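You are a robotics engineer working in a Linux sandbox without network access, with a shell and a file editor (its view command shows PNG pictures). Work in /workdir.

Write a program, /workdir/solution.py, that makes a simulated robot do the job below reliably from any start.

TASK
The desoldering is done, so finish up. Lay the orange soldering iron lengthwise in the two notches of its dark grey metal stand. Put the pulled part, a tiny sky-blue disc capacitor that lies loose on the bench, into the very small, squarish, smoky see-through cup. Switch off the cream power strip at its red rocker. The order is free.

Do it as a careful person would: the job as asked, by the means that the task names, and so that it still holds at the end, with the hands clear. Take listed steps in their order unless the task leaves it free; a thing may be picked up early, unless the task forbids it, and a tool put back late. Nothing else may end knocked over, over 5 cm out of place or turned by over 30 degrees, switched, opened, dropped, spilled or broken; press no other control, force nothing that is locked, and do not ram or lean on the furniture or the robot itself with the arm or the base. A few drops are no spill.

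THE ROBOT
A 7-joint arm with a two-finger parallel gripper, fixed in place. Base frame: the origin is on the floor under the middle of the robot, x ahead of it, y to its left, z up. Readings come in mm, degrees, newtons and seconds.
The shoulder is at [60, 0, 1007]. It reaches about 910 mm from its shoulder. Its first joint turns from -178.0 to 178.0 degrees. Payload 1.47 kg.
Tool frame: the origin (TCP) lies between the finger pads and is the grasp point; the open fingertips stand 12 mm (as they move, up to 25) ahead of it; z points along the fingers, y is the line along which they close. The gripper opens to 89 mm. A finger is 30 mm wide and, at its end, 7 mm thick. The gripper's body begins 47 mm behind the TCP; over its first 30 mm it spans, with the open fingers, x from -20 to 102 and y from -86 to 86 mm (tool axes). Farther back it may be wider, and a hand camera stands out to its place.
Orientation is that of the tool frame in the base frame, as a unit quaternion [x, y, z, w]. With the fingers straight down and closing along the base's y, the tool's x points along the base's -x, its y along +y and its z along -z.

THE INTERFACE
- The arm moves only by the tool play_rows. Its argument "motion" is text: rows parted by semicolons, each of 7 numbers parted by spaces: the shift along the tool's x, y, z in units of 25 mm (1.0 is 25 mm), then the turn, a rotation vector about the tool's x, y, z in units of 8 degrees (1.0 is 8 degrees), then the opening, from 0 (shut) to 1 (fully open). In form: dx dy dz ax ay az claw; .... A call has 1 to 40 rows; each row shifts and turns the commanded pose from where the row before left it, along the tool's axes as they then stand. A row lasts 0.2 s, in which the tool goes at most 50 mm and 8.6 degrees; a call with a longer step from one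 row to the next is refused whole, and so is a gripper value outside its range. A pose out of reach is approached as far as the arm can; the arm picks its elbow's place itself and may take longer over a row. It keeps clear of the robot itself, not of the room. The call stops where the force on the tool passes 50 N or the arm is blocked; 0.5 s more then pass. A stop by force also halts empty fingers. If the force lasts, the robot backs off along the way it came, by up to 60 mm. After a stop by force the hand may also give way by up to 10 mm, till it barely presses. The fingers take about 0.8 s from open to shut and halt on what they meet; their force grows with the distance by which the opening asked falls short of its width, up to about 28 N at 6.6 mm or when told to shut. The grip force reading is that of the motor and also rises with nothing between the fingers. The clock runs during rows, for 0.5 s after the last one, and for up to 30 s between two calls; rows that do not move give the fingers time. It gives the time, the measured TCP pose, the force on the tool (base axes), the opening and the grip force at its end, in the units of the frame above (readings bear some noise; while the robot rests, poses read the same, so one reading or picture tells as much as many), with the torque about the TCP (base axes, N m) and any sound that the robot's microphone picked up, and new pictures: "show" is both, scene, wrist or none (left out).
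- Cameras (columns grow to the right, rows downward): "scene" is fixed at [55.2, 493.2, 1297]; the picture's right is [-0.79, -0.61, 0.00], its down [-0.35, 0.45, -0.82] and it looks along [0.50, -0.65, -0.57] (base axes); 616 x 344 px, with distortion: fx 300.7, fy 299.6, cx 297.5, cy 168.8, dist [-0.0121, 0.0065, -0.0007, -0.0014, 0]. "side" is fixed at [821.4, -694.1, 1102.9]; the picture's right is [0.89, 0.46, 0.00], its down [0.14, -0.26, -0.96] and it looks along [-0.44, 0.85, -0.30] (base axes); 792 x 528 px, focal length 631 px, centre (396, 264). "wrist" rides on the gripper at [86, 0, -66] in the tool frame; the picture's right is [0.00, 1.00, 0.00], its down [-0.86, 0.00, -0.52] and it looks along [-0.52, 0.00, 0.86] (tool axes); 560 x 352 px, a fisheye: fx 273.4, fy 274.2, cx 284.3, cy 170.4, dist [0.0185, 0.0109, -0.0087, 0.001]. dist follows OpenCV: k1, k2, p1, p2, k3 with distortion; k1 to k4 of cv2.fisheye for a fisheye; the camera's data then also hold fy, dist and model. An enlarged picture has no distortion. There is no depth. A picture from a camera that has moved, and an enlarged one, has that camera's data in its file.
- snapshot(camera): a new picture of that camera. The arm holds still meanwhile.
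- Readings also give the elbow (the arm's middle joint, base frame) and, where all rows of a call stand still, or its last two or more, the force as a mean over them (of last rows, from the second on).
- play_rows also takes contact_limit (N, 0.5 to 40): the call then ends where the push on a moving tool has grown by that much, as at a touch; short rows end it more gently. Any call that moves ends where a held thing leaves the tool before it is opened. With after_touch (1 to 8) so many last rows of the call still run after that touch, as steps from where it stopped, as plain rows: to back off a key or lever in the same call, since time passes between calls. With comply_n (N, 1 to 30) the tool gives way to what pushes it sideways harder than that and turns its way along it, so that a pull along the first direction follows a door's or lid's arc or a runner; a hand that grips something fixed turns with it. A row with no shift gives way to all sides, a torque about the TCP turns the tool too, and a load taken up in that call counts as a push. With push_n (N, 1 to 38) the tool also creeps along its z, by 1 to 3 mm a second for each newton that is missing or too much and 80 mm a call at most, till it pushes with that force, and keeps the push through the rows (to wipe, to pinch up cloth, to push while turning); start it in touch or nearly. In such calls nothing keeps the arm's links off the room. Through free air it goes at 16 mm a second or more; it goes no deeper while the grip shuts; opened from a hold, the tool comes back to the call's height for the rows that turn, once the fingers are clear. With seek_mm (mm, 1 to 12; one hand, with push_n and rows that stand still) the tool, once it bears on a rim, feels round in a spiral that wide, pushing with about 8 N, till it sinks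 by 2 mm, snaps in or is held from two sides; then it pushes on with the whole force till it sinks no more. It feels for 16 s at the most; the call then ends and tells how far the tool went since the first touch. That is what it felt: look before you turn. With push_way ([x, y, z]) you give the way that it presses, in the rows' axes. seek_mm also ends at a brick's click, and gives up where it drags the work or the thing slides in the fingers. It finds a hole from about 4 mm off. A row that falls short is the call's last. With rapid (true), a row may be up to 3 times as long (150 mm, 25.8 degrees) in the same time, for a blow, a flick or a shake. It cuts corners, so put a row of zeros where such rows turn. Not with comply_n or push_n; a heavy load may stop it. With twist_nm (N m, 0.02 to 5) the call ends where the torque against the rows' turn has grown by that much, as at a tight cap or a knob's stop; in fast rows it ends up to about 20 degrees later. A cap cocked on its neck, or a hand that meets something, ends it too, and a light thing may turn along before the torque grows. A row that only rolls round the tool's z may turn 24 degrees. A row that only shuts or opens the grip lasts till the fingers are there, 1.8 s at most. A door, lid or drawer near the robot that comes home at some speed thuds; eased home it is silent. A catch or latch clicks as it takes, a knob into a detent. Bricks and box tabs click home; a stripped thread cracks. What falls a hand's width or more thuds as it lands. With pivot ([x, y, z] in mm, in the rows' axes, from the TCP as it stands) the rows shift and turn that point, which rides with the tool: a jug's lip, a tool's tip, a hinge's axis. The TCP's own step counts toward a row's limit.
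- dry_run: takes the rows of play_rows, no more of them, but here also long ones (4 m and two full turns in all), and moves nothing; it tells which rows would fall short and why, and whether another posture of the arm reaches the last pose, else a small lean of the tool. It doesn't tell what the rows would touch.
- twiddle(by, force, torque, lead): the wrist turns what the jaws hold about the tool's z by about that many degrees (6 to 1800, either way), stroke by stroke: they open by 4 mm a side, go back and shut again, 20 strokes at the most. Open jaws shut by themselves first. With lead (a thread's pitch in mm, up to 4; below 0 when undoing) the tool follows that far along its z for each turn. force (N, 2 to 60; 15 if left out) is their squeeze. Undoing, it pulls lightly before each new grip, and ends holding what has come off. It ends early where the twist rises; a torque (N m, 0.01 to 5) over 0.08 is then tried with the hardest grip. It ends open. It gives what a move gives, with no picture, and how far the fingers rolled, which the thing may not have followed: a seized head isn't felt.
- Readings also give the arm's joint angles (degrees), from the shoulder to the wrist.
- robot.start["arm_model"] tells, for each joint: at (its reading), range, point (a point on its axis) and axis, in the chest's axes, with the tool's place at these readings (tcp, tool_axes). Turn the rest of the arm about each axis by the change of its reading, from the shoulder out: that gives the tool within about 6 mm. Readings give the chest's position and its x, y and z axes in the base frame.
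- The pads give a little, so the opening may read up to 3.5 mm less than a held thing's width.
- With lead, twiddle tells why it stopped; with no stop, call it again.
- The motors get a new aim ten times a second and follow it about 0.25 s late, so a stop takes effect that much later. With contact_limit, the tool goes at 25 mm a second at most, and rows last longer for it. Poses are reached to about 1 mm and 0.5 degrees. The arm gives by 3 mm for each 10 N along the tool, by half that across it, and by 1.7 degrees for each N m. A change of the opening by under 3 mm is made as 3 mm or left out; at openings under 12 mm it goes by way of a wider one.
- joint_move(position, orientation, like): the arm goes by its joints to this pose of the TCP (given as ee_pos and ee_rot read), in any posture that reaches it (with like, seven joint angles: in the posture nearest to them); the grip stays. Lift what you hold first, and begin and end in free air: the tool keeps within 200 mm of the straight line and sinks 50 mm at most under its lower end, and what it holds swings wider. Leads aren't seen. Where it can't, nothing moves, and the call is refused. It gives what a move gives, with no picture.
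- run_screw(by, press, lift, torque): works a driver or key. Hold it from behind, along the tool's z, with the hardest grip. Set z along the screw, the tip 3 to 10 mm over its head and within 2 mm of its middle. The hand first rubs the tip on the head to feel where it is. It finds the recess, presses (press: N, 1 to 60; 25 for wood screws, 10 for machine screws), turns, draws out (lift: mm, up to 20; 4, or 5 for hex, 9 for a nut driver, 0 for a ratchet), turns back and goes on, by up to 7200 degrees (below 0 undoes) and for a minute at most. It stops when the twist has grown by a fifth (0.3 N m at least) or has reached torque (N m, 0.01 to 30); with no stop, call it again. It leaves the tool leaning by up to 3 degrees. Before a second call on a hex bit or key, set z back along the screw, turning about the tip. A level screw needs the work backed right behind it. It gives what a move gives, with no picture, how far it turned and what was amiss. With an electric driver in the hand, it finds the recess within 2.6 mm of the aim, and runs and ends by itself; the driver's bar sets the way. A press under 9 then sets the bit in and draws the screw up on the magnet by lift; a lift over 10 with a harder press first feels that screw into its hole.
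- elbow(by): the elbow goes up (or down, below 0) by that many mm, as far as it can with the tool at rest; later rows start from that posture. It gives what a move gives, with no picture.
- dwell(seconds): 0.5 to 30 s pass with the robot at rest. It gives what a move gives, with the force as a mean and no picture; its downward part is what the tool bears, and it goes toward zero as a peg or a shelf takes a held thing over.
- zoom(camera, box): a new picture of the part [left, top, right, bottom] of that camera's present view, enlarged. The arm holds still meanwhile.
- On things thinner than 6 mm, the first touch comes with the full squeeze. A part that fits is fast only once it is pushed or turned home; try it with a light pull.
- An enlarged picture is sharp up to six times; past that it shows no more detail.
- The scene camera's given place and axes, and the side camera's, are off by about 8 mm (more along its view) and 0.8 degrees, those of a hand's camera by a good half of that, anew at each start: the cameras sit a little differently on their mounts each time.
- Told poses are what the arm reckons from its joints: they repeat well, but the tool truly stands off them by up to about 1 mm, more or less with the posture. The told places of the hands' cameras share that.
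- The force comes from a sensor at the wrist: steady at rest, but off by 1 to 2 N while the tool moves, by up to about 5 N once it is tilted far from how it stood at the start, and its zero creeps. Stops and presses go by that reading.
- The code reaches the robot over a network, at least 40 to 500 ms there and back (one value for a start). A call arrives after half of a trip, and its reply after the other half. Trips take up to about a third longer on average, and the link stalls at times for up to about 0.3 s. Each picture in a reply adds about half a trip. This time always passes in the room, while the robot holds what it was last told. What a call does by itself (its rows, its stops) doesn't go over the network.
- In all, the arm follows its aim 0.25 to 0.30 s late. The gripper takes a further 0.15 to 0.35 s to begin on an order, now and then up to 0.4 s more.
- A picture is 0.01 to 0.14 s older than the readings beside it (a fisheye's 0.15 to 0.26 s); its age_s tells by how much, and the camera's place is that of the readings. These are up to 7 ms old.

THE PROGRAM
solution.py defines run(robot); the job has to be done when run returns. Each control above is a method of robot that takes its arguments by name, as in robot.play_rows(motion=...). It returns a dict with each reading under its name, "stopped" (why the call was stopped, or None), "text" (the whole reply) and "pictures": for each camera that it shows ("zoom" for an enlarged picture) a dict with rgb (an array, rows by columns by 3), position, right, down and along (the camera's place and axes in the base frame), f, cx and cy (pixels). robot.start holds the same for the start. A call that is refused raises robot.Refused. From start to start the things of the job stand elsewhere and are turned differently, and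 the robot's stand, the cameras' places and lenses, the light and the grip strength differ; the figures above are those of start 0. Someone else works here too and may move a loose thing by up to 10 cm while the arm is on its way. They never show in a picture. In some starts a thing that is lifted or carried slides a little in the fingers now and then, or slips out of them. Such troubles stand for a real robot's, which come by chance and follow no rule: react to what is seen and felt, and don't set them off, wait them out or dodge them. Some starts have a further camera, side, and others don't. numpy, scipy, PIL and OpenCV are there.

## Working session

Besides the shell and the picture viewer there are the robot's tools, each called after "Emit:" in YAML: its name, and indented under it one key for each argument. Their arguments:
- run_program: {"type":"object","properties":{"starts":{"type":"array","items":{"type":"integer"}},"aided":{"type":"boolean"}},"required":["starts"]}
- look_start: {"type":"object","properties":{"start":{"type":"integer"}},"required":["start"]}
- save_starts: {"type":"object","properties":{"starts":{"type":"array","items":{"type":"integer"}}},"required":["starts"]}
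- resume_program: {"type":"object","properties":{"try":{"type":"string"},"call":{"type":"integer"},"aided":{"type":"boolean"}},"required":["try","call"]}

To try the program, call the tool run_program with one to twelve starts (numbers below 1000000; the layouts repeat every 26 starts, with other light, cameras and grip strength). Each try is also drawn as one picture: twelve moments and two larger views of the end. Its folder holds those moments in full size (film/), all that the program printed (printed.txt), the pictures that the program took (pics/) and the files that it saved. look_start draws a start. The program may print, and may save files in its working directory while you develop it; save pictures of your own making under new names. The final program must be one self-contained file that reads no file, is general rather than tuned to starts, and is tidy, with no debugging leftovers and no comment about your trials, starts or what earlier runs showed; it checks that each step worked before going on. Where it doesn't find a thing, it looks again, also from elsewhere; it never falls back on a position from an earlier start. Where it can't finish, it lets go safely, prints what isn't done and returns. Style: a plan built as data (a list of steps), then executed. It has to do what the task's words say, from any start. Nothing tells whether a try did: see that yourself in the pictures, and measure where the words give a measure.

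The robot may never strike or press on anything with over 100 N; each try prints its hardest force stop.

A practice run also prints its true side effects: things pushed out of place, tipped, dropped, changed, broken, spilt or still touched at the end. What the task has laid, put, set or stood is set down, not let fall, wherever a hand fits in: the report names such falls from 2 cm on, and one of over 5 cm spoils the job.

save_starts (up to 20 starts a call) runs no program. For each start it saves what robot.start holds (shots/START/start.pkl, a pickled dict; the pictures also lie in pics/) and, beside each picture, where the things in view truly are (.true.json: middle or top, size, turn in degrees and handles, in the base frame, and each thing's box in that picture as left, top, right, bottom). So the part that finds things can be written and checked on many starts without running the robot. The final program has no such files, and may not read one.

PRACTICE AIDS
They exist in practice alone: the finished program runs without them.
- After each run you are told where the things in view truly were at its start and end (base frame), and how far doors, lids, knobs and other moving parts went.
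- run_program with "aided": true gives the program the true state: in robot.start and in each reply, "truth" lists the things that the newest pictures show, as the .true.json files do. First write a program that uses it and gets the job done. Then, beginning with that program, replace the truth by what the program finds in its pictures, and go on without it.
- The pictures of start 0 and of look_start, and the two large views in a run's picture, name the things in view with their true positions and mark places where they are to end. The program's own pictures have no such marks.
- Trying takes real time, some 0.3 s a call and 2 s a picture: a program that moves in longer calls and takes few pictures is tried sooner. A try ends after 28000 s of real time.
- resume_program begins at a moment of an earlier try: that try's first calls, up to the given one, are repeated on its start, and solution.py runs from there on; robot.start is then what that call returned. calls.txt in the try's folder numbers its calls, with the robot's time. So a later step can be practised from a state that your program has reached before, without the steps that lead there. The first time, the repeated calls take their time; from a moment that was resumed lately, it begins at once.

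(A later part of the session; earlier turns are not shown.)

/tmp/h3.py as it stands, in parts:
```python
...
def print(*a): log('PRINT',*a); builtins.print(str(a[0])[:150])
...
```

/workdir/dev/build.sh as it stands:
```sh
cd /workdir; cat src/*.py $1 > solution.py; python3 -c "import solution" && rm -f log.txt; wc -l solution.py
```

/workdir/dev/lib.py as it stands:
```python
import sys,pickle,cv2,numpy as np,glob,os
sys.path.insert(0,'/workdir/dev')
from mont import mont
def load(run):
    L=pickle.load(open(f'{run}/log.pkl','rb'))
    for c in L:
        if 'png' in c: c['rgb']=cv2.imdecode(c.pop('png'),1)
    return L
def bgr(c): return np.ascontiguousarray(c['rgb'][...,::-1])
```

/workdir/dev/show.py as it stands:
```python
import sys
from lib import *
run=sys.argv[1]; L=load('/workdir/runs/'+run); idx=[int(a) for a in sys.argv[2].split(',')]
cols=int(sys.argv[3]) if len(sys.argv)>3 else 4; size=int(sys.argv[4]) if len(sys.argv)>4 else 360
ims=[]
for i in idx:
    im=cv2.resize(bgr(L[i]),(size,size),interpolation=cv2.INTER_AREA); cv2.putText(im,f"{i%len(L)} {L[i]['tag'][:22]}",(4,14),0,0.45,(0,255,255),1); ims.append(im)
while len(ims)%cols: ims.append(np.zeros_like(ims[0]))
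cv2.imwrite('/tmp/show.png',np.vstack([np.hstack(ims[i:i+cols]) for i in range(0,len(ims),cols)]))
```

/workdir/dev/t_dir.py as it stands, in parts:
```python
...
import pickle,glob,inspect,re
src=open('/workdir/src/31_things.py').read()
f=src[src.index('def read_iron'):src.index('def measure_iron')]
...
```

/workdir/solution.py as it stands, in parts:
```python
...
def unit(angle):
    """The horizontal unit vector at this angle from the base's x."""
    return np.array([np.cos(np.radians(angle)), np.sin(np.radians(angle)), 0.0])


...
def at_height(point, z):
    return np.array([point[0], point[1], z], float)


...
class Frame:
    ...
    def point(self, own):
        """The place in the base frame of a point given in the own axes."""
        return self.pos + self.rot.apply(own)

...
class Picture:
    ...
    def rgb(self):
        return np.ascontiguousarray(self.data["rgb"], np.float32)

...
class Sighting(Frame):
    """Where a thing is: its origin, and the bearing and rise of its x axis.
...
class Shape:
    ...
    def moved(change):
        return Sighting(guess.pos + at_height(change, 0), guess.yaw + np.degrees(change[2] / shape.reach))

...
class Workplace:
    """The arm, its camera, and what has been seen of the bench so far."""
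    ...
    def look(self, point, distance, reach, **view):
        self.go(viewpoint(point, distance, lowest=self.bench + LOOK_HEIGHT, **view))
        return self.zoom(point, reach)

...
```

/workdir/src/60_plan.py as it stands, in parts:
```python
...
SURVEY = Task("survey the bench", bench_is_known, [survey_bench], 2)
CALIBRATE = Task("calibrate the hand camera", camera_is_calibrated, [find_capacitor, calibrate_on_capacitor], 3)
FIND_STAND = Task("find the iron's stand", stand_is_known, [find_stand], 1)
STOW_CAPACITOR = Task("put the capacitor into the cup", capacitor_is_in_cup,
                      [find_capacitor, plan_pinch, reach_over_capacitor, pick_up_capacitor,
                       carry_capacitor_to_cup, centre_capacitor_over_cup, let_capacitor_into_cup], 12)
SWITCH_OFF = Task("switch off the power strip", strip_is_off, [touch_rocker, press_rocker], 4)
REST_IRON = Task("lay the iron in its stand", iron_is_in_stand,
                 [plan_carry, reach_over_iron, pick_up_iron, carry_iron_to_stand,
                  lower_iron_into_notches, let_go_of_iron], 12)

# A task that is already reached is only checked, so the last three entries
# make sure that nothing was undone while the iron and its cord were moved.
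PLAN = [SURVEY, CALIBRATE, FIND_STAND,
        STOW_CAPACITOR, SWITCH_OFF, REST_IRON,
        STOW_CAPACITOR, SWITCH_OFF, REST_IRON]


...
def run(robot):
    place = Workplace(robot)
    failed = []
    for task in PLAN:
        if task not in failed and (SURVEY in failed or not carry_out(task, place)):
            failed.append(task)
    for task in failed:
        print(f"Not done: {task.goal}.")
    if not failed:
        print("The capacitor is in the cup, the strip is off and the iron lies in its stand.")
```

```bash
cd /workdir && sed -n '/STEP plan_carry/,/STEP let_go_of_iron/p' runs/040_start84/log.txt | cut -c1-130; grep -c pic runs/040_start84/log.txt; cd dev; python3 show.py 040_start84 35,38,39,40,41,53,54,45 4 440
```

```text
STEP plan_carry
CARRY -1 Pose(pos=array([398.2, 373.4, 751.4]), heading=183.63396942510474, lean=array([0., 0., 0.])) 55 roll 99 top 934
STEP reach_over_iron
  173 joint 1 306.4 [399.0, 374.0, 890.5] F [0.0, 0.2, 0.0] w 88.7 J [47, 12, 1, 116, 0, 53, 44] 
  174 play_ 1 307.6 [397.5, 372.7, 865.7] F [-0.2, 0.0, 0.0] w 88.7 J [46, 13, 2, 118, 0, 49, 44] 
  pic 39
STEP pick_up_iron
  177 play_ 5 311.9 [398.0, 372.9, 816.3] F [-0.2, -0.2, 0.2] w 54.7 J [46, 18, 2, 120, -1, 41, 44] 
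  178 play_ 13 315.5 [397.7, 373.0, 751.6] F [-0.1, 0.2, 0.4] w 54.7 J [46, 26, 2, 121, -1, 32, 45] 
  179 play_ 1 317.9 [397.5, 372.9, 751.3] F [-0.2, 0.3, 0.4] w 27.5 J [46, 26, 2, 121, -1, 32, 45] 
  180 play_ 8 320.5 [397.5, 372.4, 840.8] F [-0.1, 0.0, -1.4] w 27.5 J [46, 16, 2, 119, -1, 45, 44] 
STEP carry_iron_to_stand
  181 play_ 40 329.5 [594.1, 221.3, 933.9] F [0.3, 0.0, -1.2] w 27.5 J [14, 22, 10, 94, -4, 64, -59] 
  182 play_ 15 333.5 [538.1, 151.1, 860.5] F [-0.1, 0.0, -1.2] w 27.5 J [7, 14, 11, 119, -4, 48, -82] 
  pic 40
STEP lower_iron_into_notches
  185 play_ 9 339.2 [455.9, 132.8, 834.3] F [-0.1, 0.1, -1.1] w 27.5 J [7, 2, 12, 139, -1, 39, -84] 
  pic 41
AHEAD 19.8 [ 20.7  -0.6 -14.2]
  188 play_ 3 343.0 [455.3, 133.2, 814.3] F [-0.3, 0.2, -1.0] w 27.5 J [7, 5, 12, 139, -2, 35, -83] 
  189 play_ 1 344.1 [456.3, 132.7, 816.2] F [-0.2, 0.6, -1.4] w 27.5 J [7, 5, 12, 139, -2, 36, -83] 
  190 play_ 1 345.3 [455.3, 133.5, 815.5] F [0.2, 0.0, -1.3] w 27.5 J [7, 5, 12, 139, -2, 36, -83] 
  191 play_ 33 351.1 [455.7, 133.5, 783.3] F [-0.3, 0.4, 0.3] w 27.5 J [7, 10, 11, 140, -4, 30, -81] ['stopped in row 24: the forc
STEP let_go_of_iron
73
```

View /tmp/show.png

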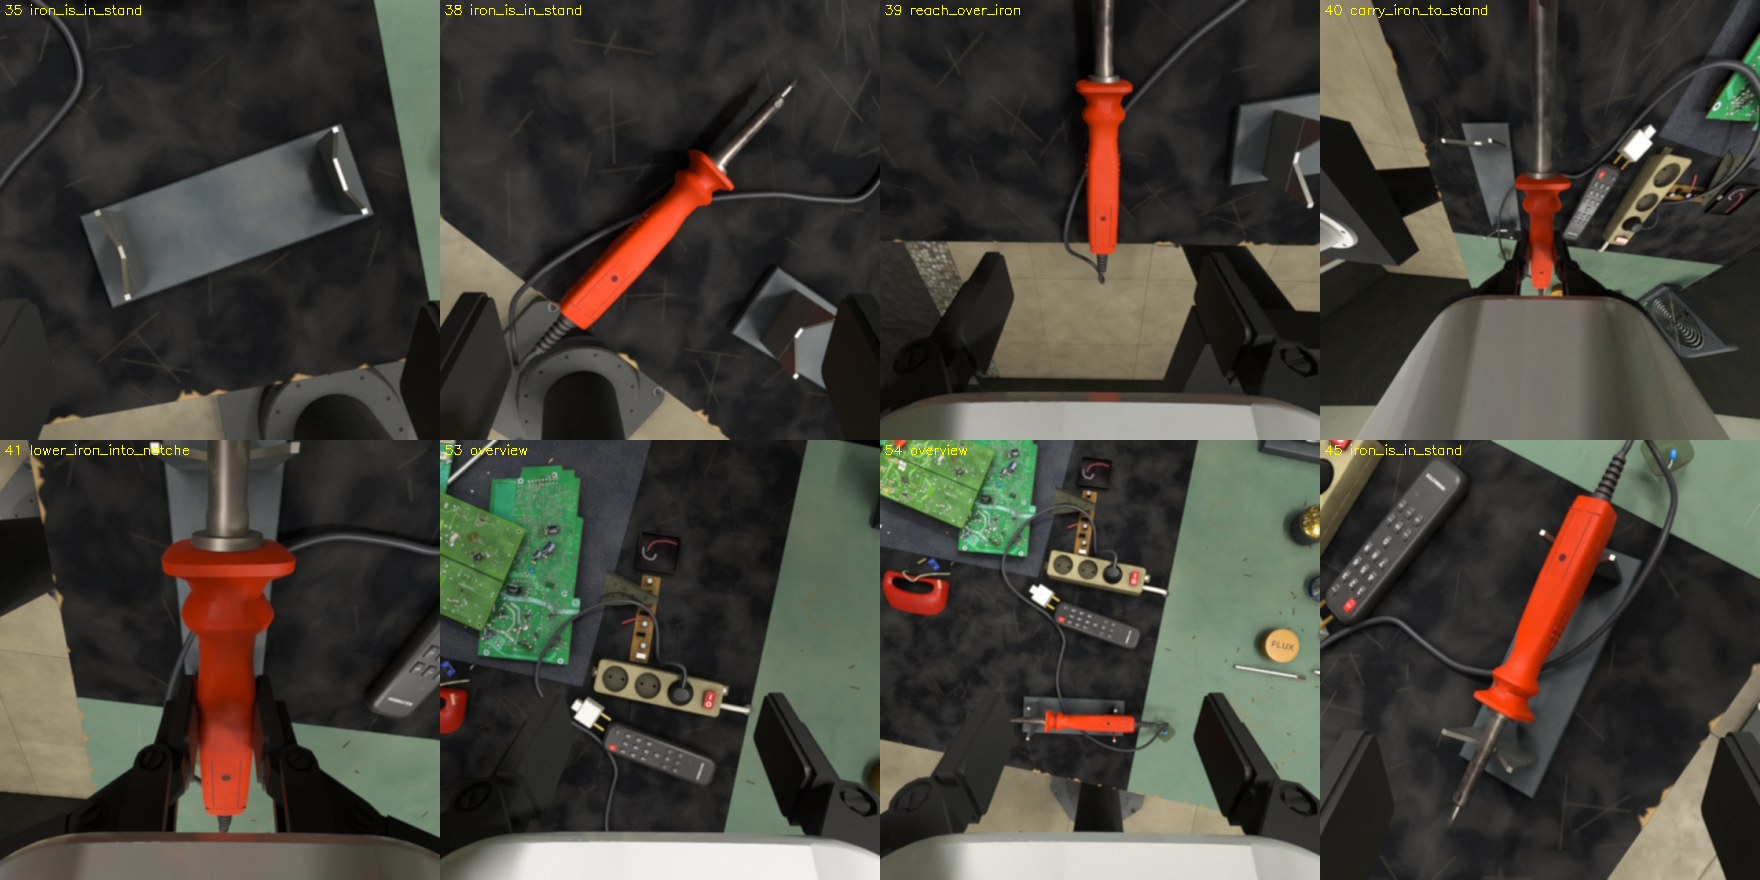

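```bash
cd /workdir && cat > /tmp/ed.py <<'EOF'
def sub(f,a,b):
    p='/workdir/src/'+f; s=open(p).read(); assert s.count(a)==1,(f,a,s.count(a)); open(p,'w').write(s.replace(a,b))
sub('60_plan.py','''# A task that is already reached is only checked, so the last three entries
# make sure that nothing was undone while the iron and its cord were moved.
PLAN = [SURVEY, CALIBRATE, FIND_STAND,
        STOW_CAPACITOR, SWITCH_OFF, REST_IRON,
        STOW_CAPACITOR, SWITCH_OFF, REST_IRON]
''','''JOB = [STOW_CAPACITOR, SWITCH_OFF, REST_IRON]

# A task that is already reached is only checked, so going through the job a second
# time makes sure that nothing was undone while the iron and its cord were moved.
PLAN = [SURVEY, CALIBRATE, FIND_STAND, *JOB, *JOB]
''')
sub('60_plan.py','''    for task in failed:
        print(f"Not done: {task.goal}.")
    if not failed:
''','''    undone = [task.goal for task in JOB if task in failed]
    if undone:
        print(f"Not done: {'; '.join(undone)}.")
    else:
''')
EOF
python3 /tmp/ed.py; sh dev/build.sh; rm -rf __pycache__; tail -58 solution.py; grep -n "#" solution.py | grep -v -- "-----" | cut -c1-130; grep -n "open(\|pickle\|truth\|imwrite" solution.py; md5sum solution.py
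```

```text
1413 solution.py
    place.release()
    place.times_laid += 1


# ---------------------------------------------------------------- the plan

@dataclass
class Task:
    """A goal, the check that it is reached, and the steps that lead to it."""
    goal: str
    reached: Callable
    steps: list
    attempts: int


SURVEY = Task("survey the bench", bench_is_known, [survey_bench], 2)
CALIBRATE = Task("calibrate the hand camera", camera_is_calibrated, [find_capacitor, calibrate_on_capacitor], 3)
FIND_STAND = Task("find the iron's stand", stand_is_known, [find_stand], 1)
STOW_CAPACITOR = Task("put the capacitor into the cup", capacitor_is_in_cup,
                      [find_capacitor, plan_pinch, reach_over_capacitor, pick_up_capacitor,
                       carry_capacitor_to_cup, centre_capacitor_over_cup, let_capacitor_into_cup], 12)
SWITCH_OFF = Task("switch off the power strip", strip_is_off, [touch_rocker, press_rocker], 4)
REST_IRON = Task("lay the iron in its stand", iron_is_in_stand,
                 [plan_carry, reach_over_iron, pick_up_iron, carry_iron_to_stand,
                  lower_iron_into_notches, let_go_of_iron], 12)

JOB = [STOW_CAPACITOR, SWITCH_OFF, REST_IRON]

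# A task that is already reached is only checked, so going through the job a second
# time makes sure that nothing was undone while the iron and its cord were moved.
PLAN = [SURVEY, CALIBRATE, FIND_STAND, *JOB, *JOB]


def carry_out(task, place):
    """Run a task's steps until its check passes; False if its attempts run out."""
    for attempts_left in range(task.attempts, -1, -1):
        try:
            if task.reached(place):
                return True
            for step in task.steps if attempts_left else []:
                step(place)
        except (Setback, ValueError, place.robot.Refused) as setback:
            print(f"Setback while trying to {task.goal}: {setback}")
            place.let_go_safely()
    return False


def run(robot):
    place = Workplace(robot)
    failed = []
    for task in PLAN:
        if task not in failed and (SURVEY in failed or not carry_out(task, place)):
            failed.append(task)
    undone = [task.goal for task in JOB if task in failed]
    if undone:
        print(f"Not done: {'; '.join(undone)}.")
    else:
        print("The capacitor is in the cup, the strip is off and the iron lies in its stand.")
21:# The arm and its hand.
577:# Its origin is the middle of its disc; x points along its leads.
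630:# Its origin lies on the bench under its middle.
660:# Its origin is the middle of its face; x points from the O to the I. The
661:# strip is off when the face rises along x, that is when the O is down.
697:# Its origin lies on the bench under its middle; x points to the narrow notch.
740:# Its origin lies on its axis, halfway along its whole length; x points to the tip.
801:# Rounds of pictures from high up: how far from the shoulder, and at which azimuths.
805:# The slants to look from, for one picture of a thing and for two.
808:# Heights of the tool over the bench: to look from, and to travel at.
973:# Views of the capacitor that pin down the camera's mount.
1384:# A task that is already reached is only checked, so going through the job a second
1385:# time makes sure that nothing was undone while the iron and its cord were moved.
0101e7ee57a38244498af313fe10fe27  solution.py
```

Emit:
run_program:
  starts: [128,129,26003,52005,78021,130000,260008,390013,520016,650017,780019,910012]

```text
start 128: the program ran to its end; ended at 382 s after 242 calls; force stops 0; side effects: none; picture: runs/041_start128/film.png
truly, at the start (base frame, mm): orange soldering iron middle [501.0, 504.0, 737.0], turned 89.0 degrees; iron rest top [353.0, 91.0, 752.0], turned 164.0 degrees; sky blue disc capacitor middle [543.0, -98.0, 722.0], turned -97.0 degrees; small clear cup middle [315.0, -87.0, 730.0], turned -81.0 degrees; red strip switch middle [671.0, 57.0, 751.0], turned to 12.0 degrees (shut -12.0, open 12.0); red handle housing middle [611.0, 491.0, 730.0], turned -96.0 degrees; cut-off white plug middle [619.0, 236.0, 727.0], turned -125.0 degrees; cream wire offcut middle [649.0, 475.0, 733.0]
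truly, at the end (base frame, mm): orange soldering iron middle [353.0, 89.0, 768.0], turned 74.0 degrees; iron rest top [353.0, 91.0, 752.0], turned 164.0 degrees; sky blue disc capacitor middle [315.0, -87.0, 726.0], turned -172.0 degrees; small clear cup middle [315.0, -87.0, 730.0], turned -81.0 degrees; red strip switch middle [670.0, 57.0, 751.0], turned to -12.0 degrees (shut -12.0, open 12.0); soldering iron rest middle [350.0, 79.0, 753.0], turned 164.0 degrees; black remote control middle [577.0, 121.0, 729.0], turned -15.0 degrees; black iron plug middle [681.0, 98.0, 743.0], turned -97.0 degrees; cut-off white plug middle [619.0, 236.0, 727.0], turned -125.0 degrees; small flux brush middle [514.0, -230.0, 724.0], turned -95.0 degrees; soldering iron cord middle [654.0, 235.0, 731.0]; flux tin lid middle [567.0, -236.0, 739.0], turned -97.0 degrees; tin of flux paste middle [567.0, -236.0, 730.0], turned -97.0 degrees
truly, parts that move: red strip switch turns from -12 (shut) to 12 (open) degrees: 12 at the start, -12 to 12 on the way, -12 at the end; multimeter dial turns from 0 (shut) to 180 (open) degrees: 0 at the start, 0 to 0 on the way, 0 at the end; solder sucker plunger slides from 0 (shut) to 36 (open) mm: -0 at the start, -0 to -0 on the way, -0 at the end
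The capacitor is in the cup, the strip is off and the iron lies in its stand.

start 129: the program ran to its end; ended at 371 s after 236 calls; force stops 0; side effects: none; picture: runs/041_start129/film.png
truly, at the start (base frame, mm): orange soldering iron middle [518.0, 398.0, 736.0], turned -89.0 degrees; iron rest top [432.0, 357.0, 752.0], turned 4.0 degrees; sky blue disc capacitor middle [658.0, -31.0, 722.0], turned -89.0 degrees; small clear cup middle [725.0, -35.0, 730.0], turned 152.0 degrees; red strip switch middle [765.0, 139.0, 751.0], turned to 12.0 degrees (shut -12.0, open 12.0); soldering iron rest middle [431.0, 369.0, 753.0], turned 4.0 degrees
truly, at the end (base frame, mm): orange soldering iron middle [432.0, 358.0, 768.0], turned -86.0 degrees; iron rest top [432.0, 357.0, 752.0], turned 4.0 degrees; sky blue disc capacitor middle [724.0, -31.0, 726.0], turned -92.0 degrees; small clear cup middle [725.0, -35.0, 730.0], turned 152.0 degrees; red strip switch middle [764.0, 139.0, 751.0], turned to -12.0 degrees (shut -12.0, open 12.0); soldering iron rest middle [431.0, 369.0, 753.0], turned 4.0 degrees; black remote control middle [664.0, 191.0, 729.0], turned -7.0 degrees; cut-off white plug middle [691.0, 311.0, 727.0], turned -117.0 degrees
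truly, parts that move: red strip switch turns from -12 (shut) to 12 (open) degrees: 12 at the start, -12 to 12 on the way, -12 at the end; solder sucker release button slides from 0 (shut) to 3 (open) mm: -0 at the start, -0 to -0 on the way, -0 at the end; multimeter dial turns from 0 (shut) to 180 (open) degrees: 0 at the start, 0 to 0 on the way, 0 at the end; solder sucker plunger slides from 0 (shut) to 36 (open) mm: -0 at the start, -0 to -0 on the way, -0 at the end
The capacitor is in the cup, the strip is off and the iron lies in its stand.

start 26003: the program ran to its end; ended at 376 s after 242 calls; force stops 0; side effects: none; picture: runs/041_start26003/film.png
truly, at the start (base frame, mm): orange soldering iron middle [487.0, 385.0, 736.0], turned -84.0 degrees; iron rest top [337.0, 317.0, 752.0], turned 168.0 degrees; sky blue disc capacitor middle [588.0, 27.0, 722.0], turned -83.0 degrees; small clear cup middle [506.0, -45.0, 730.0], turned 51.0 degrees; red strip switch middle [677.0, 207.0, 751.0], turned to 12.0 degrees (shut -12.0, open 12.0); soldering iron rest middle [334.0, 305.0, 753.0], turned 168.0 degrees; black remote control middle [571.0, 248.0, 729.0], turned -1.0 degrees
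truly, at the end (base frame, mm): orange soldering iron middle [336.0, 317.0, 771.0], turned 75.0 degrees; iron rest top [337.0, 317.0, 752.0], turned 168.0 degrees; sky blue disc capacitor middle [510.0, -45.0, 726.0], turned -75.0 degrees; small clear cup middle [506.0, -45.0, 730.0], turned 51.0 degrees; red strip switch middle [676.0, 207.0, 751.0], turned to -12.0 degrees (shut -12.0, open 12.0); soldering iron rest middle [334.0, 305.0, 753.0], turned 168.0 degrees; black remote control middle [571.0, 248.0, 729.0], turned -1.0 degrees; cut-off white plug middle [586.0, 370.0, 727.0], turned -111.0 degrees; black iron plug middle [677.0, 250.0, 743.0], turned -83.0 degrees; soldering iron cord middle [676.0, 337.0, 741.0]
truly, parts that move: red strip switch turns from -12 (shut) to 12 (open) degrees: 12 at the start, -12 to 12 on the way, -12 at the end; solder sucker release button slides from 0 (shut) to 3 (open) mm: -0 at the start, -0 to -0 on the way, -0 at the end; multimeter dial turns from 0 (shut) to 180 (open) degrees: 0 at the start, 0 to 0 on the way, 0 at the end; solder sucker plunger slides from 0 (shut) to 36 (open) mm: -0 at the start, -0 to -0 on the way, -0 at the end
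The capacitor is in the cup, the strip is off and the iron lies in its stand.

start 52005: the program ran to its end; ended at 448 s after 274 calls; force stops 0; side effects: none; picture: runs/041_start52005/film.png
truly, at the start (base frame, mm): orange soldering iron middle [585.0, 323.0, 736.0], turned -88.0 degrees; iron rest top [474.0, 397.0, 752.0], turned 152.0 degrees; sky blue disc capacitor middle [651.0, -54.0, 722.0], turned -93.0 degrees; small clear cup middle [450.0, -212.0, 730.0], turned -110.0 degrees; red strip switch middle [768.0, 109.0, 751.0], turned to 12.0 degrees (shut -12.0, open 12.0); small flux brush middle [631.0, -187.0, 724.0], turned -91.0 degrees; flux tin lid middle [684.0, -189.0, 739.0], turned -93.0 degrees; tin of flux paste middle [684.0, -189.0, 730.0], turned -93.0 degrees; blue solder sucker middle [642.0, -341.0, 730.0], turned -93.0 degrees; block battery middle [719.0, -301.0, 744.0], turned -83.0 degrees
truly, at the end (base frame, mm): orange soldering iron middle [475.0, 396.0, 770.0], turned 59.0 degrees; iron rest top [476.0, 396.0, 752.0], turned 151.0 degrees; sky blue disc capacitor middle [450.0, -208.0, 732.0], turned 1.0 degrees; small clear cup middle [450.0, -212.0, 730.0], turned -110.0 degrees; red strip switch middle [767.0, 109.0, 751.0], turned to -12.0 degrees (shut -12.0, open 12.0); soldering iron rest middle [470.0, 386.0, 753.0], turned 151.0 degrees; cut-off white plug middle [705.0, 285.0, 727.0], turned -121.0 degrees; black remote control middle [671.0, 167.0, 729.0], turned -11.0 degrees; soldering iron cord middle [775.0, 279.0, 749.0]; red handle housing middle [680.0, 538.0, 730.0], turned -92.0 degrees; cream wire offcut middle [719.0, 525.0, 733.0]; tiny blue sensor board middle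 [745.0, 512.0, 724.0], turned -43.0 degrees; black iron plug middle [776.0, 151.0, 743.0], turned -93.0 degrees; slate capacitor middle [811.0, 438.0, 744.0], turned 129.0 degrees; cut jack lead middle [749.0, 536.0, 722.0], turned -93.0 degrees; jack lead's cut tail middle [737.0, 557.0, 721.0]
truly, parts that move: red strip switch turns from -12 (shut) to 12 (open) degrees: 12 at the start, -12 to 12 on the way, -12 at the end; solder sucker release button slides from 0 (shut) to 3 (open) mm: -0 at the start, -0 to -0 on the way, -0 at the end; solder sucker plunger slides from 0 (shut) to 36 (open) mm: -0 at the start, -0 to -0 on the way, -0 at the end; multimeter dial turns from 0 (shut) to 180 (open) degrees: 0 at the start, 0 to 0 on the way, 0 at the end
The capacitor is in the cup, the strip is off and the iron lies in its stand.

start 78021: the program ran to its end; ended at 355 s after 238 calls; force stops 0; side effects: none; picture: runs/041_start78021/film.png
truly, at the start (base frame, mm): orange soldering iron middle [32.0, 598.0, 738.0], turned -130.0 degrees; iron rest top [144.0, 399.0, 752.0], turned 30.0 degrees; sky blue disc capacitor middle [498.0, 405.0, 722.0], turned -40.0 degrees; small clear cup middle [510.0, 207.0, 730.0], turned -141.0 degrees; red strip switch middle [440.0, 597.0, 751.0], turned to 12.0 degrees (shut -12.0, open 12.0); small flux brush middle [592.0, 308.0, 724.0], turned -38.0 degrees; flux tin lid middle [626.0, 349.0, 739.0], turned -40.0 degrees; tin of flux paste middle [626.0, 349.0, 730.0], turned -40.0 degrees; blue solder sucker middle [721.0, 223.0, 730.0], turned -40.0 degrees; block battery middle [736.0, 308.0, 744.0], turned -30.0 degrees; steel parts dish middle [735.0, -18.0, 741.0], turned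 -40.0 degrees
truly, at the end (base frame, mm): orange soldering iron middle [143.0, 400.0, 768.0], turned -60.0 degrees; iron rest top [144.0, 399.0, 752.0], turned 30.0 degrees; sky blue disc capacitor middle [510.0, 207.0, 726.0], turned -35.0 degrees; small clear cup middle [510.0, 207.0, 730.0], turned -141.0 degrees; red strip switch middle [439.0, 596.0, 751.0], turned to -12.0 degrees (shut -12.0, open 12.0); soldering iron rest middle [138.0, 409.0, 753.0], turned 30.0 degrees; soldering iron cord middle [311.0, 556.0, 736.0]; black remote control middle [335.0, 554.0, 729.0], turned 42.0 degrees; cut-off white plug middle [262.0, 653.0, 727.0], turned -68.0 degrees
truly, parts that move: red strip switch turns from -12 (shut) to 12 (open) degrees: 12 at the start, -12 to 12 on the way, -12 at the end; solder sucker release button slides from 0 (shut) to 3 (open) mm: -0 at the start, -0 to -0 on the way, -0 at the end; multimeter dial turns from 0 (shut) to 180 (open) degrees: 0 at the start, 0 to 0 on the way, 0 at the end; solder sucker plunger slides from 0 (shut) to 36 (open) mm: -0 at the start, -0 to -0 on the way, -0 at the end
The capacitor is in the cup, the strip is off and the iron lies in its stand.

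start 130000: the program ran to its end; ended at 366 s after 237 calls; force stops 0; side effects: none; picture: runs/041_start130000/film.png
truly, at the start (base frame, mm): orange soldering iron middle [625.0, 304.0, 736.0], turned -96.0 degrees; iron rest top [398.0, 84.0, 752.0], turned 6.0 degrees; sky blue disc capacitor middle [647.0, -67.0, 722.0], turned -96.0 degrees; small clear cup middle [485.0, -269.0, 730.0], turned -52.0 degrees; red strip switch middle [772.0, 90.0, 751.0], turned to 12.0 degrees (shut -12.0, open 12.0); soldering iron rest middle [396.0, 96.0, 753.0], turned 6.0 degrees; black remote control middle [678.0, 153.0, 729.0], turned -14.0 degrees
truly, at the end (base frame, mm): orange soldering iron middle [397.0, 82.0, 768.0], turned -84.0 degrees; iron rest top [398.0, 84.0, 752.0], turned 6.0 degrees; sky blue disc capacitor middle [485.0, -269.0, 726.0], turned -93.0 degrees; small clear cup middle [485.0, -269.0, 730.0], turned -52.0 degrees; red strip switch middle [771.0, 90.0, 751.0], turned to -12.0 degrees (shut -12.0, open 12.0); soldering iron rest middle [397.0, 96.0, 753.0], turned 6.0 degrees; black remote control middle [678.0, 153.0, 729.0], turned -14.0 degrees
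truly, parts that move: red strip switch turns from -12 (shut) to 12 (open) degrees: 12 at the start, -12 to 12 on the way, -12 at the end; solder sucker plunger slides from 0 (shut) to 36 (open) mm: -0 at the start, -0 to -0 on the way, -0 at the end; multimeter dial turns from 0 (shut) to 180 (open) degrees: 0 at the start, 0 to 0 on the way, 0 at the end; solder sucker release button slides from 0 (shut) to 3 (open) mm: -0 at the start, -0 to -0 on the way, -0 at the end
The capacitor is in the cup, the strip is off and the iron lies in its stand.

start 260008: the program ran to its end; ended at 369 s after 236 calls; force stops 0; side effects: none; picture: runs/041_start260008/film.png
truly, at the start (base frame, mm): orange soldering iron middle [564.0, 348.0, 736.0], turned 88.0 degrees; iron rest top [465.0, 298.0, 752.0], turned -12.0 degrees; sky blue disc capacitor middle [641.0, 15.0, 722.0], turned -93.0 degrees; small clear cup middle [514.0, 65.0, 730.0], turned -125.0 degrees; red strip switch middle [758.0, 177.0, 751.0], turned to 12.0 degrees (shut -12.0, open 12.0); small flux brush middle [619.0, -119.0, 724.0], turned -91.0 degrees; flux tin lid middle [673.0, -121.0, 739.0], turned -93.0 degrees; tin of flux paste middle [673.0, -121.0, 730.0], turned -93.0 degrees
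truly, at the end (base frame, mm): orange soldering iron middle [465.0, 301.0, 768.0], turned -101.0 degrees; iron rest top [465.0, 298.0, 752.0], turned -12.0 degrees; sky blue disc capacitor middle [515.0, 63.0, 726.0], turned -17.0 degrees; small clear cup middle [514.0, 65.0, 730.0], turned -125.0 degrees; red strip switch middle [757.0, 177.0, 751.0], turned to -12.0 degrees (shut -12.0, open 12.0); soldering iron rest middle [467.0, 310.0, 753.0], turned -12.0 degrees; black remote control middle [661.0, 235.0, 729.0], turned -11.0 degrees; cut-off white plug middle [696.0, 353.0, 727.0], turned -121.0 degrees
truly, parts that move: red strip switch turns from -12 (shut) to 12 (open) degrees: 12 at the start, -12 to 12 on the way, -12 at the end; solder sucker release button slides from 0 (shut) to 3 (open) mm: -0 at the start, -0 to -0 on the way, -0 at the end; multimeter dial turns from 0 (shut) to 180 (open) degrees: 0 at the start, 0 to 0 on the way, 0 at the end; solder sucker plunger slides from 0 (shut) to 36 (open) mm: -0 at the start, -0 to -0 on the way, -0 at the end
The capacitor is in the cup, the strip is off and the iron lies in its stand.

start 390013: the program ran to its end; ended at 330 s after 235 calls; force stops 0; side effects: none; picture: runs/041_start390013/film.png
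truly, at the start (base frame, mm): orange soldering iron middle [605.0, 368.0, 736.0], turned -94.0 degrees; iron rest top [427.0, 381.0, 752.0], turned -87.0 degrees; sky blue disc capacitor middle [641.0, -2.0, 722.0], turned -94.0 degrees; small clear cup middle [527.0, -3.0, 730.0], turned 166.0 degrees; red strip switch middle [760.0, 160.0, 751.0], turned to 12.0 degrees (shut -12.0, open 12.0); small flux brush middle [619.0, -135.0, 724.0], turned -92.0 degrees; flux tin lid middle [673.0, -138.0, 739.0], turned -94.0 degrees; tin of flux paste middle [673.0, -138.0, 730.0], turned -94.0 degrees
truly, at the end (base frame, mm): orange soldering iron middle [428.0, 381.0, 768.0], turned -176.0 degrees; iron rest top [427.0, 381.0, 752.0], turned -87.0 degrees; sky blue disc capacitor middle [527.0, -1.0, 726.0], turned -89.0 degrees; small clear cup middle [527.0, -3.0, 730.0], turned 166.0 degrees; red strip switch middle [759.0, 160.0, 751.0], turned to -12.0 degrees (shut -12.0, open 12.0); soldering iron rest middle [439.0, 382.0, 753.0], turned -87.0 degrees; soldering iron cord middle [577.0, 197.0, 737.0]; cut-off white plug middle [699.0, 336.0, 727.0], turned -122.0 degrees; red handle housing middle [677.0, 590.0, 730.0], turned -93.0 degrees; black remote control middle [659.0, 219.0, 729.0], turned -15.0 degrees; cream wire offcut middle [716.0, 576.0, 733.0]
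truly, parts that move: red strip switch turns from -12 (shut) to 12 (open) degrees: 12 at the start, -12 to 12 on the way, -12 at the end; multimeter dial turns from 0 (shut) to 180 (open) degrees: 0 at the start, 0 to 0 on the way, 0 at the end; solder sucker plunger slides from 0 (shut) to 36 (open) mm: -0 at the start, -0 to -0 on the way, -0 at the end
The capacitor is in the cup, the strip is off and the iron lies in its stand.

start 520016: the program ran to its end; ended at 413 s after 240 calls; force stops 0; side effects: none; picture: runs/041_start520016/film.png
truly, at the start (base frame, mm): orange soldering iron middle [403.0, 432.0, 736.0], turned 109.0 degrees; iron rest top [261.0, 512.0, 752.0], turned -172.0 degrees; sky blue disc capacitor middle [524.0, 91.0, 722.0], turned -89.0 degrees; small clear cup middle [256.0, -49.0, 730.0], turned -39.0 degrees; red strip switch middle [628.0, 262.0, 751.0], turned to 12.0 degrees (shut -12.0, open 12.0); soldering iron rest middle [263.0, 501.0, 753.0], turned -172.0 degrees; black remote control middle [527.0, 312.0, 729.0], turned -7.0 degrees; cut-off white plug middle [553.0, 433.0, 727.0], turned -117.0 degrees; black iron plug middle [633.0, 304.0, 743.0], turned -89.0 degrees
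truly, at the end (base frame, mm): orange soldering iron middle [261.0, 511.0, 768.0], turned 98.0 degrees; iron rest top [261.0, 513.0, 752.0], turned -172.0 degrees; sky blue disc capacitor middle [256.0, -49.0, 726.0], turned -34.0 degrees; small clear cup middle [256.0, -49.0, 730.0], turned -39.0 degrees; red strip switch middle [627.0, 262.0, 751.0], turned to -12.0 degrees (shut -12.0, open 12.0); soldering iron rest middle [263.0, 501.0, 753.0], turned -172.0 degrees; soldering iron cord middle [559.0, 466.0, 747.0]; cut-off white plug middle [551.0, 433.0, 727.0], turned -115.0 degrees; black remote control middle [527.0, 312.0, 729.0], turned -7.0 degrees; red handle housing middle [510.0, 683.0, 730.0], turned -88.0 degrees; cream wire offcut middle [549.0, 673.0, 733.0]; tiny blue sensor board middle [577.0, 662.0, 724.0], turned -39.0 degrees; slate capacitor middle [647.0, 592.0, 744.0], turned 134.0 degrees; cut jack lead middle [578.0, 686.0, 722.0], turned -89.0 degrees; jack lead's cut tail middle [565.0, 706.0, 721.0]; black iron plug middle [633.0, 304.0, 743.0], turned -89.0 degrees
truly, parts that move: red strip switch turns from -12 (shut) to 12 (open) degrees: 12 at the start, -12 to 12 on the way, -12 at the end; solder sucker release button slides from 0 (shut) to 3 (open) mm: -0 at the start, -0 to -0 on the way, -0 at the end; solder sucker plunger slides from 0 (shut) to 36 (open) mm: -0 at the start, -0 to -0 on the way, -0 at the end; multimeter dial turns from 0 (shut) to 180 (open) degrees: 0 at the start, 0 to 0 on the way, 0 at the end
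The capacitor is in the cup, the strip is off and the iron lies in its stand.

start 650017: the program ran to its end; ended at 338 s after 233 calls; force stops 0; side effects: none; picture: runs/041_start650017/film.png
truly, at the start (base frame, mm): orange soldering iron middle [585.0, 303.0, 736.0], turned 79.0 degrees; iron rest top [470.0, 257.0, 752.0], turned 170.0 degrees; sky blue disc capacitor middle [668.0, -4.0, 722.0], turned -92.0 degrees; small clear cup middle [583.0, -68.0, 730.0], turned -88.0 degrees; red strip switch middle [783.0, 160.0, 751.0], turned to 12.0 degrees (shut -12.0, open 12.0); soldering iron rest middle [468.0, 245.0, 753.0], turned 170.0 degrees; black remote control middle [685.0, 216.0, 729.0], turned -10.0 degrees
truly, at the end (base frame, mm): orange soldering iron middle [470.0, 257.0, 768.0], turned 80.0 degrees; iron rest top [470.0, 257.0, 752.0], turned 170.0 degrees; sky blue disc capacitor middle [582.0, -68.0, 726.0], turned -90.0 degrees; small clear cup middle [583.0, -68.0, 730.0], turned -88.0 degrees; red strip switch middle [782.0, 160.0, 751.0], turned to -12.0 degrees (shut -12.0, open 12.0); soldering iron rest middle [468.0, 245.0, 753.0], turned 170.0 degrees; black remote control middle [685.0, 216.0, 729.0], turned -10.0 degrees; cut-off white plug middle [718.0, 335.0, 727.0], turned -120.0 degrees; black iron plug middle [790.0, 202.0, 743.0], turned -92.0 degrees; soldering iron cord middle [794.0, 284.0, 739.0]
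truly, parts that move: red strip switch turns from -12 (shut) to 12 (open) degrees: 12 at the start, -12 to 12 on the way, -12 at the end; solder sucker release button slides from 0 (shut) to 3 (open) mm: -0 at the start, -0 to -0 on the way, -0 at the end; multimeter dial turns from 0 (shut) to 180 (open) degrees: 0 at the start, 0 to 0 on the way, 0 at the end; solder sucker plunger slides from 0 (shut) to 36 (open) mm: -0 at the start, -0 to -0 on the way, -0 at the end
The capacitor is in the cup, the strip is off and the iron lies in its stand.

start 780019: the program ran to its end; ended at 396 s after 270 calls; force stops 0; side effects: none; picture: runs/041_start780019/film.png
truly, at the start (base frame, mm): orange soldering iron middle [454.0, 194.0, 736.0], turned -111.0 degrees; iron rest top [373.0, 443.0, 752.0], turned 118.0 degrees; sky blue disc capacitor middle [557.0, -44.0, 722.0], turned -91.0 degrees; small clear cup middle [315.0, -163.0, 730.0], turned -13.0 degrees; red strip switch middle [669.0, 122.0, 751.0], turned to 12.0 degrees (shut -12.0, open 12.0); soldering iron rest middle [363.0, 438.0, 753.0], turned 118.0 degrees
truly, at the end (base frame, mm): orange soldering iron middle [373.0, 444.0, 768.0], turned 28.0 degrees; iron rest top [373.0, 443.0, 752.0], turned 118.0 degrees; sky blue disc capacitor middle [316.0, -156.0, 728.0], turned 163.0 degrees; small clear cup middle [315.0, -163.0, 730.0], turned -13.0 degrees; red strip switch middle [668.0, 123.0, 751.0], turned to -12.0 degrees (shut -12.0, open 12.0); soldering iron rest middle [363.0, 438.0, 753.0], turned 118.0 degrees; cut-off white plug middle [601.0, 296.0, 727.0], turned -119.0 degrees; black remote control middle [570.0, 177.0, 729.0], turned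 -9.0 degrees; red handle housing middle [569.0, 549.0, 730.0], turned -90.0 degrees; soldering iron cord middle [677.0, 282.0, 745.0]; cream wire offcut middle [608.0, 537.0, 733.0]; tiny blue sensor board middle [635.0, 524.0, 724.0], turned -41.0 degrees; slate capacitor middle [702.0, 452.0, 744.0], turned 131.0 degrees; black iron plug middle [675.0, 164.0, 743.0], turned -91.0 degrees; fat black capacitor middle [771.0, 425.0, 747.0], turned 86.0 degrees
truly, parts that move: red strip switch turns from -12 (shut) to 12 (open) degrees: 12 at the start, -12 to 12 on the way, -12 at the end; solder sucker release button slides from 0 (shut) to 3 (open) mm: -0 at the start, -0 to -0 on the way, -0 at the end; multimeter dial turns from 0 (shut) to 180 (open) degrees: 0 at the start, 0 to 0 on the way, 0 at the end; solder sucker plunger slides from 0 (shut) to 36 (open) mm: -0 at the start, -0 to -0 on the way, -0 at the end
Setback while trying to lay the iron in its stand: stopped in row 6: the held thing left the tool; the commanded pose is now the measured one
The capacitor is in the cup, the strip is off and the iron lies in its stand.

start 910012: the program ran to its end; ended at 381 s after 244 calls; force stops 0; side effects: none; picture: runs/041_start910012/film.png
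truly, at the start (base frame, mm): orange soldering iron middle [370.0, 183.0, 736.0], turned 139.0 degrees; iron rest top [412.0, 429.0, 752.0], turned 30.0 degrees; sky blue disc capacitor middle [551.0, -51.0, 722.0], turned -96.0 degrees; small clear cup middle [337.0, -185.0, 730.0], turned 0.0 degrees; red strip switch middle [676.0, 106.0, 751.0], turned to 12.0 degrees (shut -12.0, open 12.0); small flux brush middle [524.0, -183.0, 724.0], turned -94.0 degrees; flux tin lid middle [578.0, -188.0, 739.0], turned -96.0 degrees; soldering iron cord middle [565.0, 156.0, 729.0]; tin of flux paste middle [578.0, -188.0, 730.0], turned -96.0 degrees; black remote control middle [581.0, 168.0, 729.0], turned -14.0 degrees; black iron plug middle [685.0, 147.0, 743.0], turned -96.0 degrees
truly, at the end (base frame, mm): orange soldering iron middle [413.0, 430.0, 768.0], turned -60.0 degrees; iron rest top [413.0, 429.0, 752.0], turned 30.0 degrees; sky blue disc capacitor middle [338.0, -183.0, 726.0], turned -97.0 degrees; small clear cup middle [337.0, -185.0, 730.0], turned 0.0 degrees; red strip switch middle [675.0, 106.0, 751.0], turned to -12.0 degrees (shut -12.0, open 12.0); soldering iron rest middle [407.0, 440.0, 753.0], turned 30.0 degrees; cut-off white plug middle [619.0, 284.0, 727.0], turned -129.0 degrees; red handle housing middle [608.0, 539.0, 730.0], turned -95.0 degrees; black remote control middle [581.0, 168.0, 729.0], turned -14.0 degrees; cream wire offcut middle [645.0, 524.0, 733.0]; tiny blue sensor board middle [672.0, 510.0, 724.0], turned -46.0 degrees
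truly, parts that move: red strip switch turns from -12 (shut) to 12 (open) degrees: 12 at the start, -12 to 12 on the way, -12 at the end; solder sucker release button slides from 0 (shut) to 3 (open) mm: -0 at the start, -0 to -0 on the way, -0 at the end; multimeter dial turns from 0 (shut) to 180 (open) degrees: 0 at the start, 0 to 0 on the way, 0 at the end; solder sucker plunger slides from 0 (shut) to 36 (open) mm: -0 at the start, -0 to -0 on the way, -0 at the end
The capacitor is in the cup, the strip is off and the iron lies in its stand.
```

```bash
cd /workdir && cp solution.py dev/v041.py && cat > dev/t_notch.py <<'EOF'

def run(robot):
    q=robot.snapshot(camera='wrist'); robot.start['pictures']=q['pictures']
    T={t['name']:t for t in q['truth']}
    t=T['soldering iron rest']; print({k:v for k,v in T['orange soldering iron'].items() if k in('centre','yaw','tilt','size','axes','up','quat')})
    place=Workplace(robot); place.bench=720.
    S=Sighting(at_height(t['centre'],720),t['yaw']+90)
    ims=[]
    for x,z,way in ((72,50,180),(72,50,215),(-80,45,0),(0,40,90)):
        p=place.look(S.point([x,0,z]),260,50 if x else 160,slant=52*unit(S.yaw+way))
        ims.append(cv2.resize(p.rgb[...,::-1].astype(np.uint8),(440,440)))
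    cv2.imwrite('notches.png',np.hstack(ims))
EOF
sh dev/build.sh dev/t_notch.py
```

```text
1425 solution.py
```

Emit:
resume_program:
  try: "041_start26003"
  call: 242
  aided: true

```text
start 26003: the program ran to its end; ended at 404 s after 17 calls; force stops 0; side effects: none; picture: runs/042_start26003/film.png
truly, at the start (base frame, mm): orange soldering iron middle [487.0, 385.0, 736.0], turned -84.0 degrees; iron rest top [337.0, 317.0, 752.0], turned 168.0 degrees; sky blue disc capacitor middle [588.0, 27.0, 722.0], turned -83.0 degrees; small clear cup middle [506.0, -45.0, 730.0], turned 51.0 degrees; red strip switch middle [677.0, 207.0, 751.0], turned to 12.0 degrees (shut -12.0, open 12.0); soldering iron rest middle [334.0, 305.0, 753.0], turned 168.0 degrees; black remote control middle [571.0, 248.0, 729.0], turned -1.0 degrees
truly, at the end (base frame, mm): orange soldering iron middle [336.0, 317.0, 771.0], turned 75.0 degrees; iron rest top [337.0, 317.0, 752.0], turned 168.0 degrees; sky blue disc capacitor middle [510.0, -45.0, 726.0], turned -75.0 degrees; small clear cup middle [506.0, -45.0, 730.0], turned 51.0 degrees; red strip switch middle [676.0, 207.0, 751.0], turned to -12.0 degrees (shut -12.0, open 12.0); soldering iron rest middle [334.0, 305.0, 753.0], turned 168.0 degrees; black remote control middle [571.0, 248.0, 729.0], turned -1.0 degrees; cut-off white plug middle [586.0, 370.0, 727.0], turned -111.0 degrees; red handle housing middle [519.0, 616.0, 730.0], turned -82.0 degrees
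truly, parts that move: red strip switch turns from -12 (shut) to 12 (open) degrees: 12 at the start, -12 to 12 on the way, -12 at the end; multimeter dial turns from 0 (shut) to 180 (open) degrees: 0 at the start, 0 to 0 on the way, 0 at the end; solder sucker plunger slides from 0 (shut) to 36 (open) mm: -0 at the start, -0 to -0 on the way, -0 at the end
{'centre': [336.0, 317.0, 771.0], 'size': [287.0, 39.0, 37.0], 'yaw': 75.0, 'tilt': 33}
```

```bash
cd /workdir && cp dev/v041.py solution.py; md5sum solution.py; cp runs/042_*/notches.png /tmp/show.png
```

```text
0101e7ee57a38244498af313fe10fe27  solution.py
```

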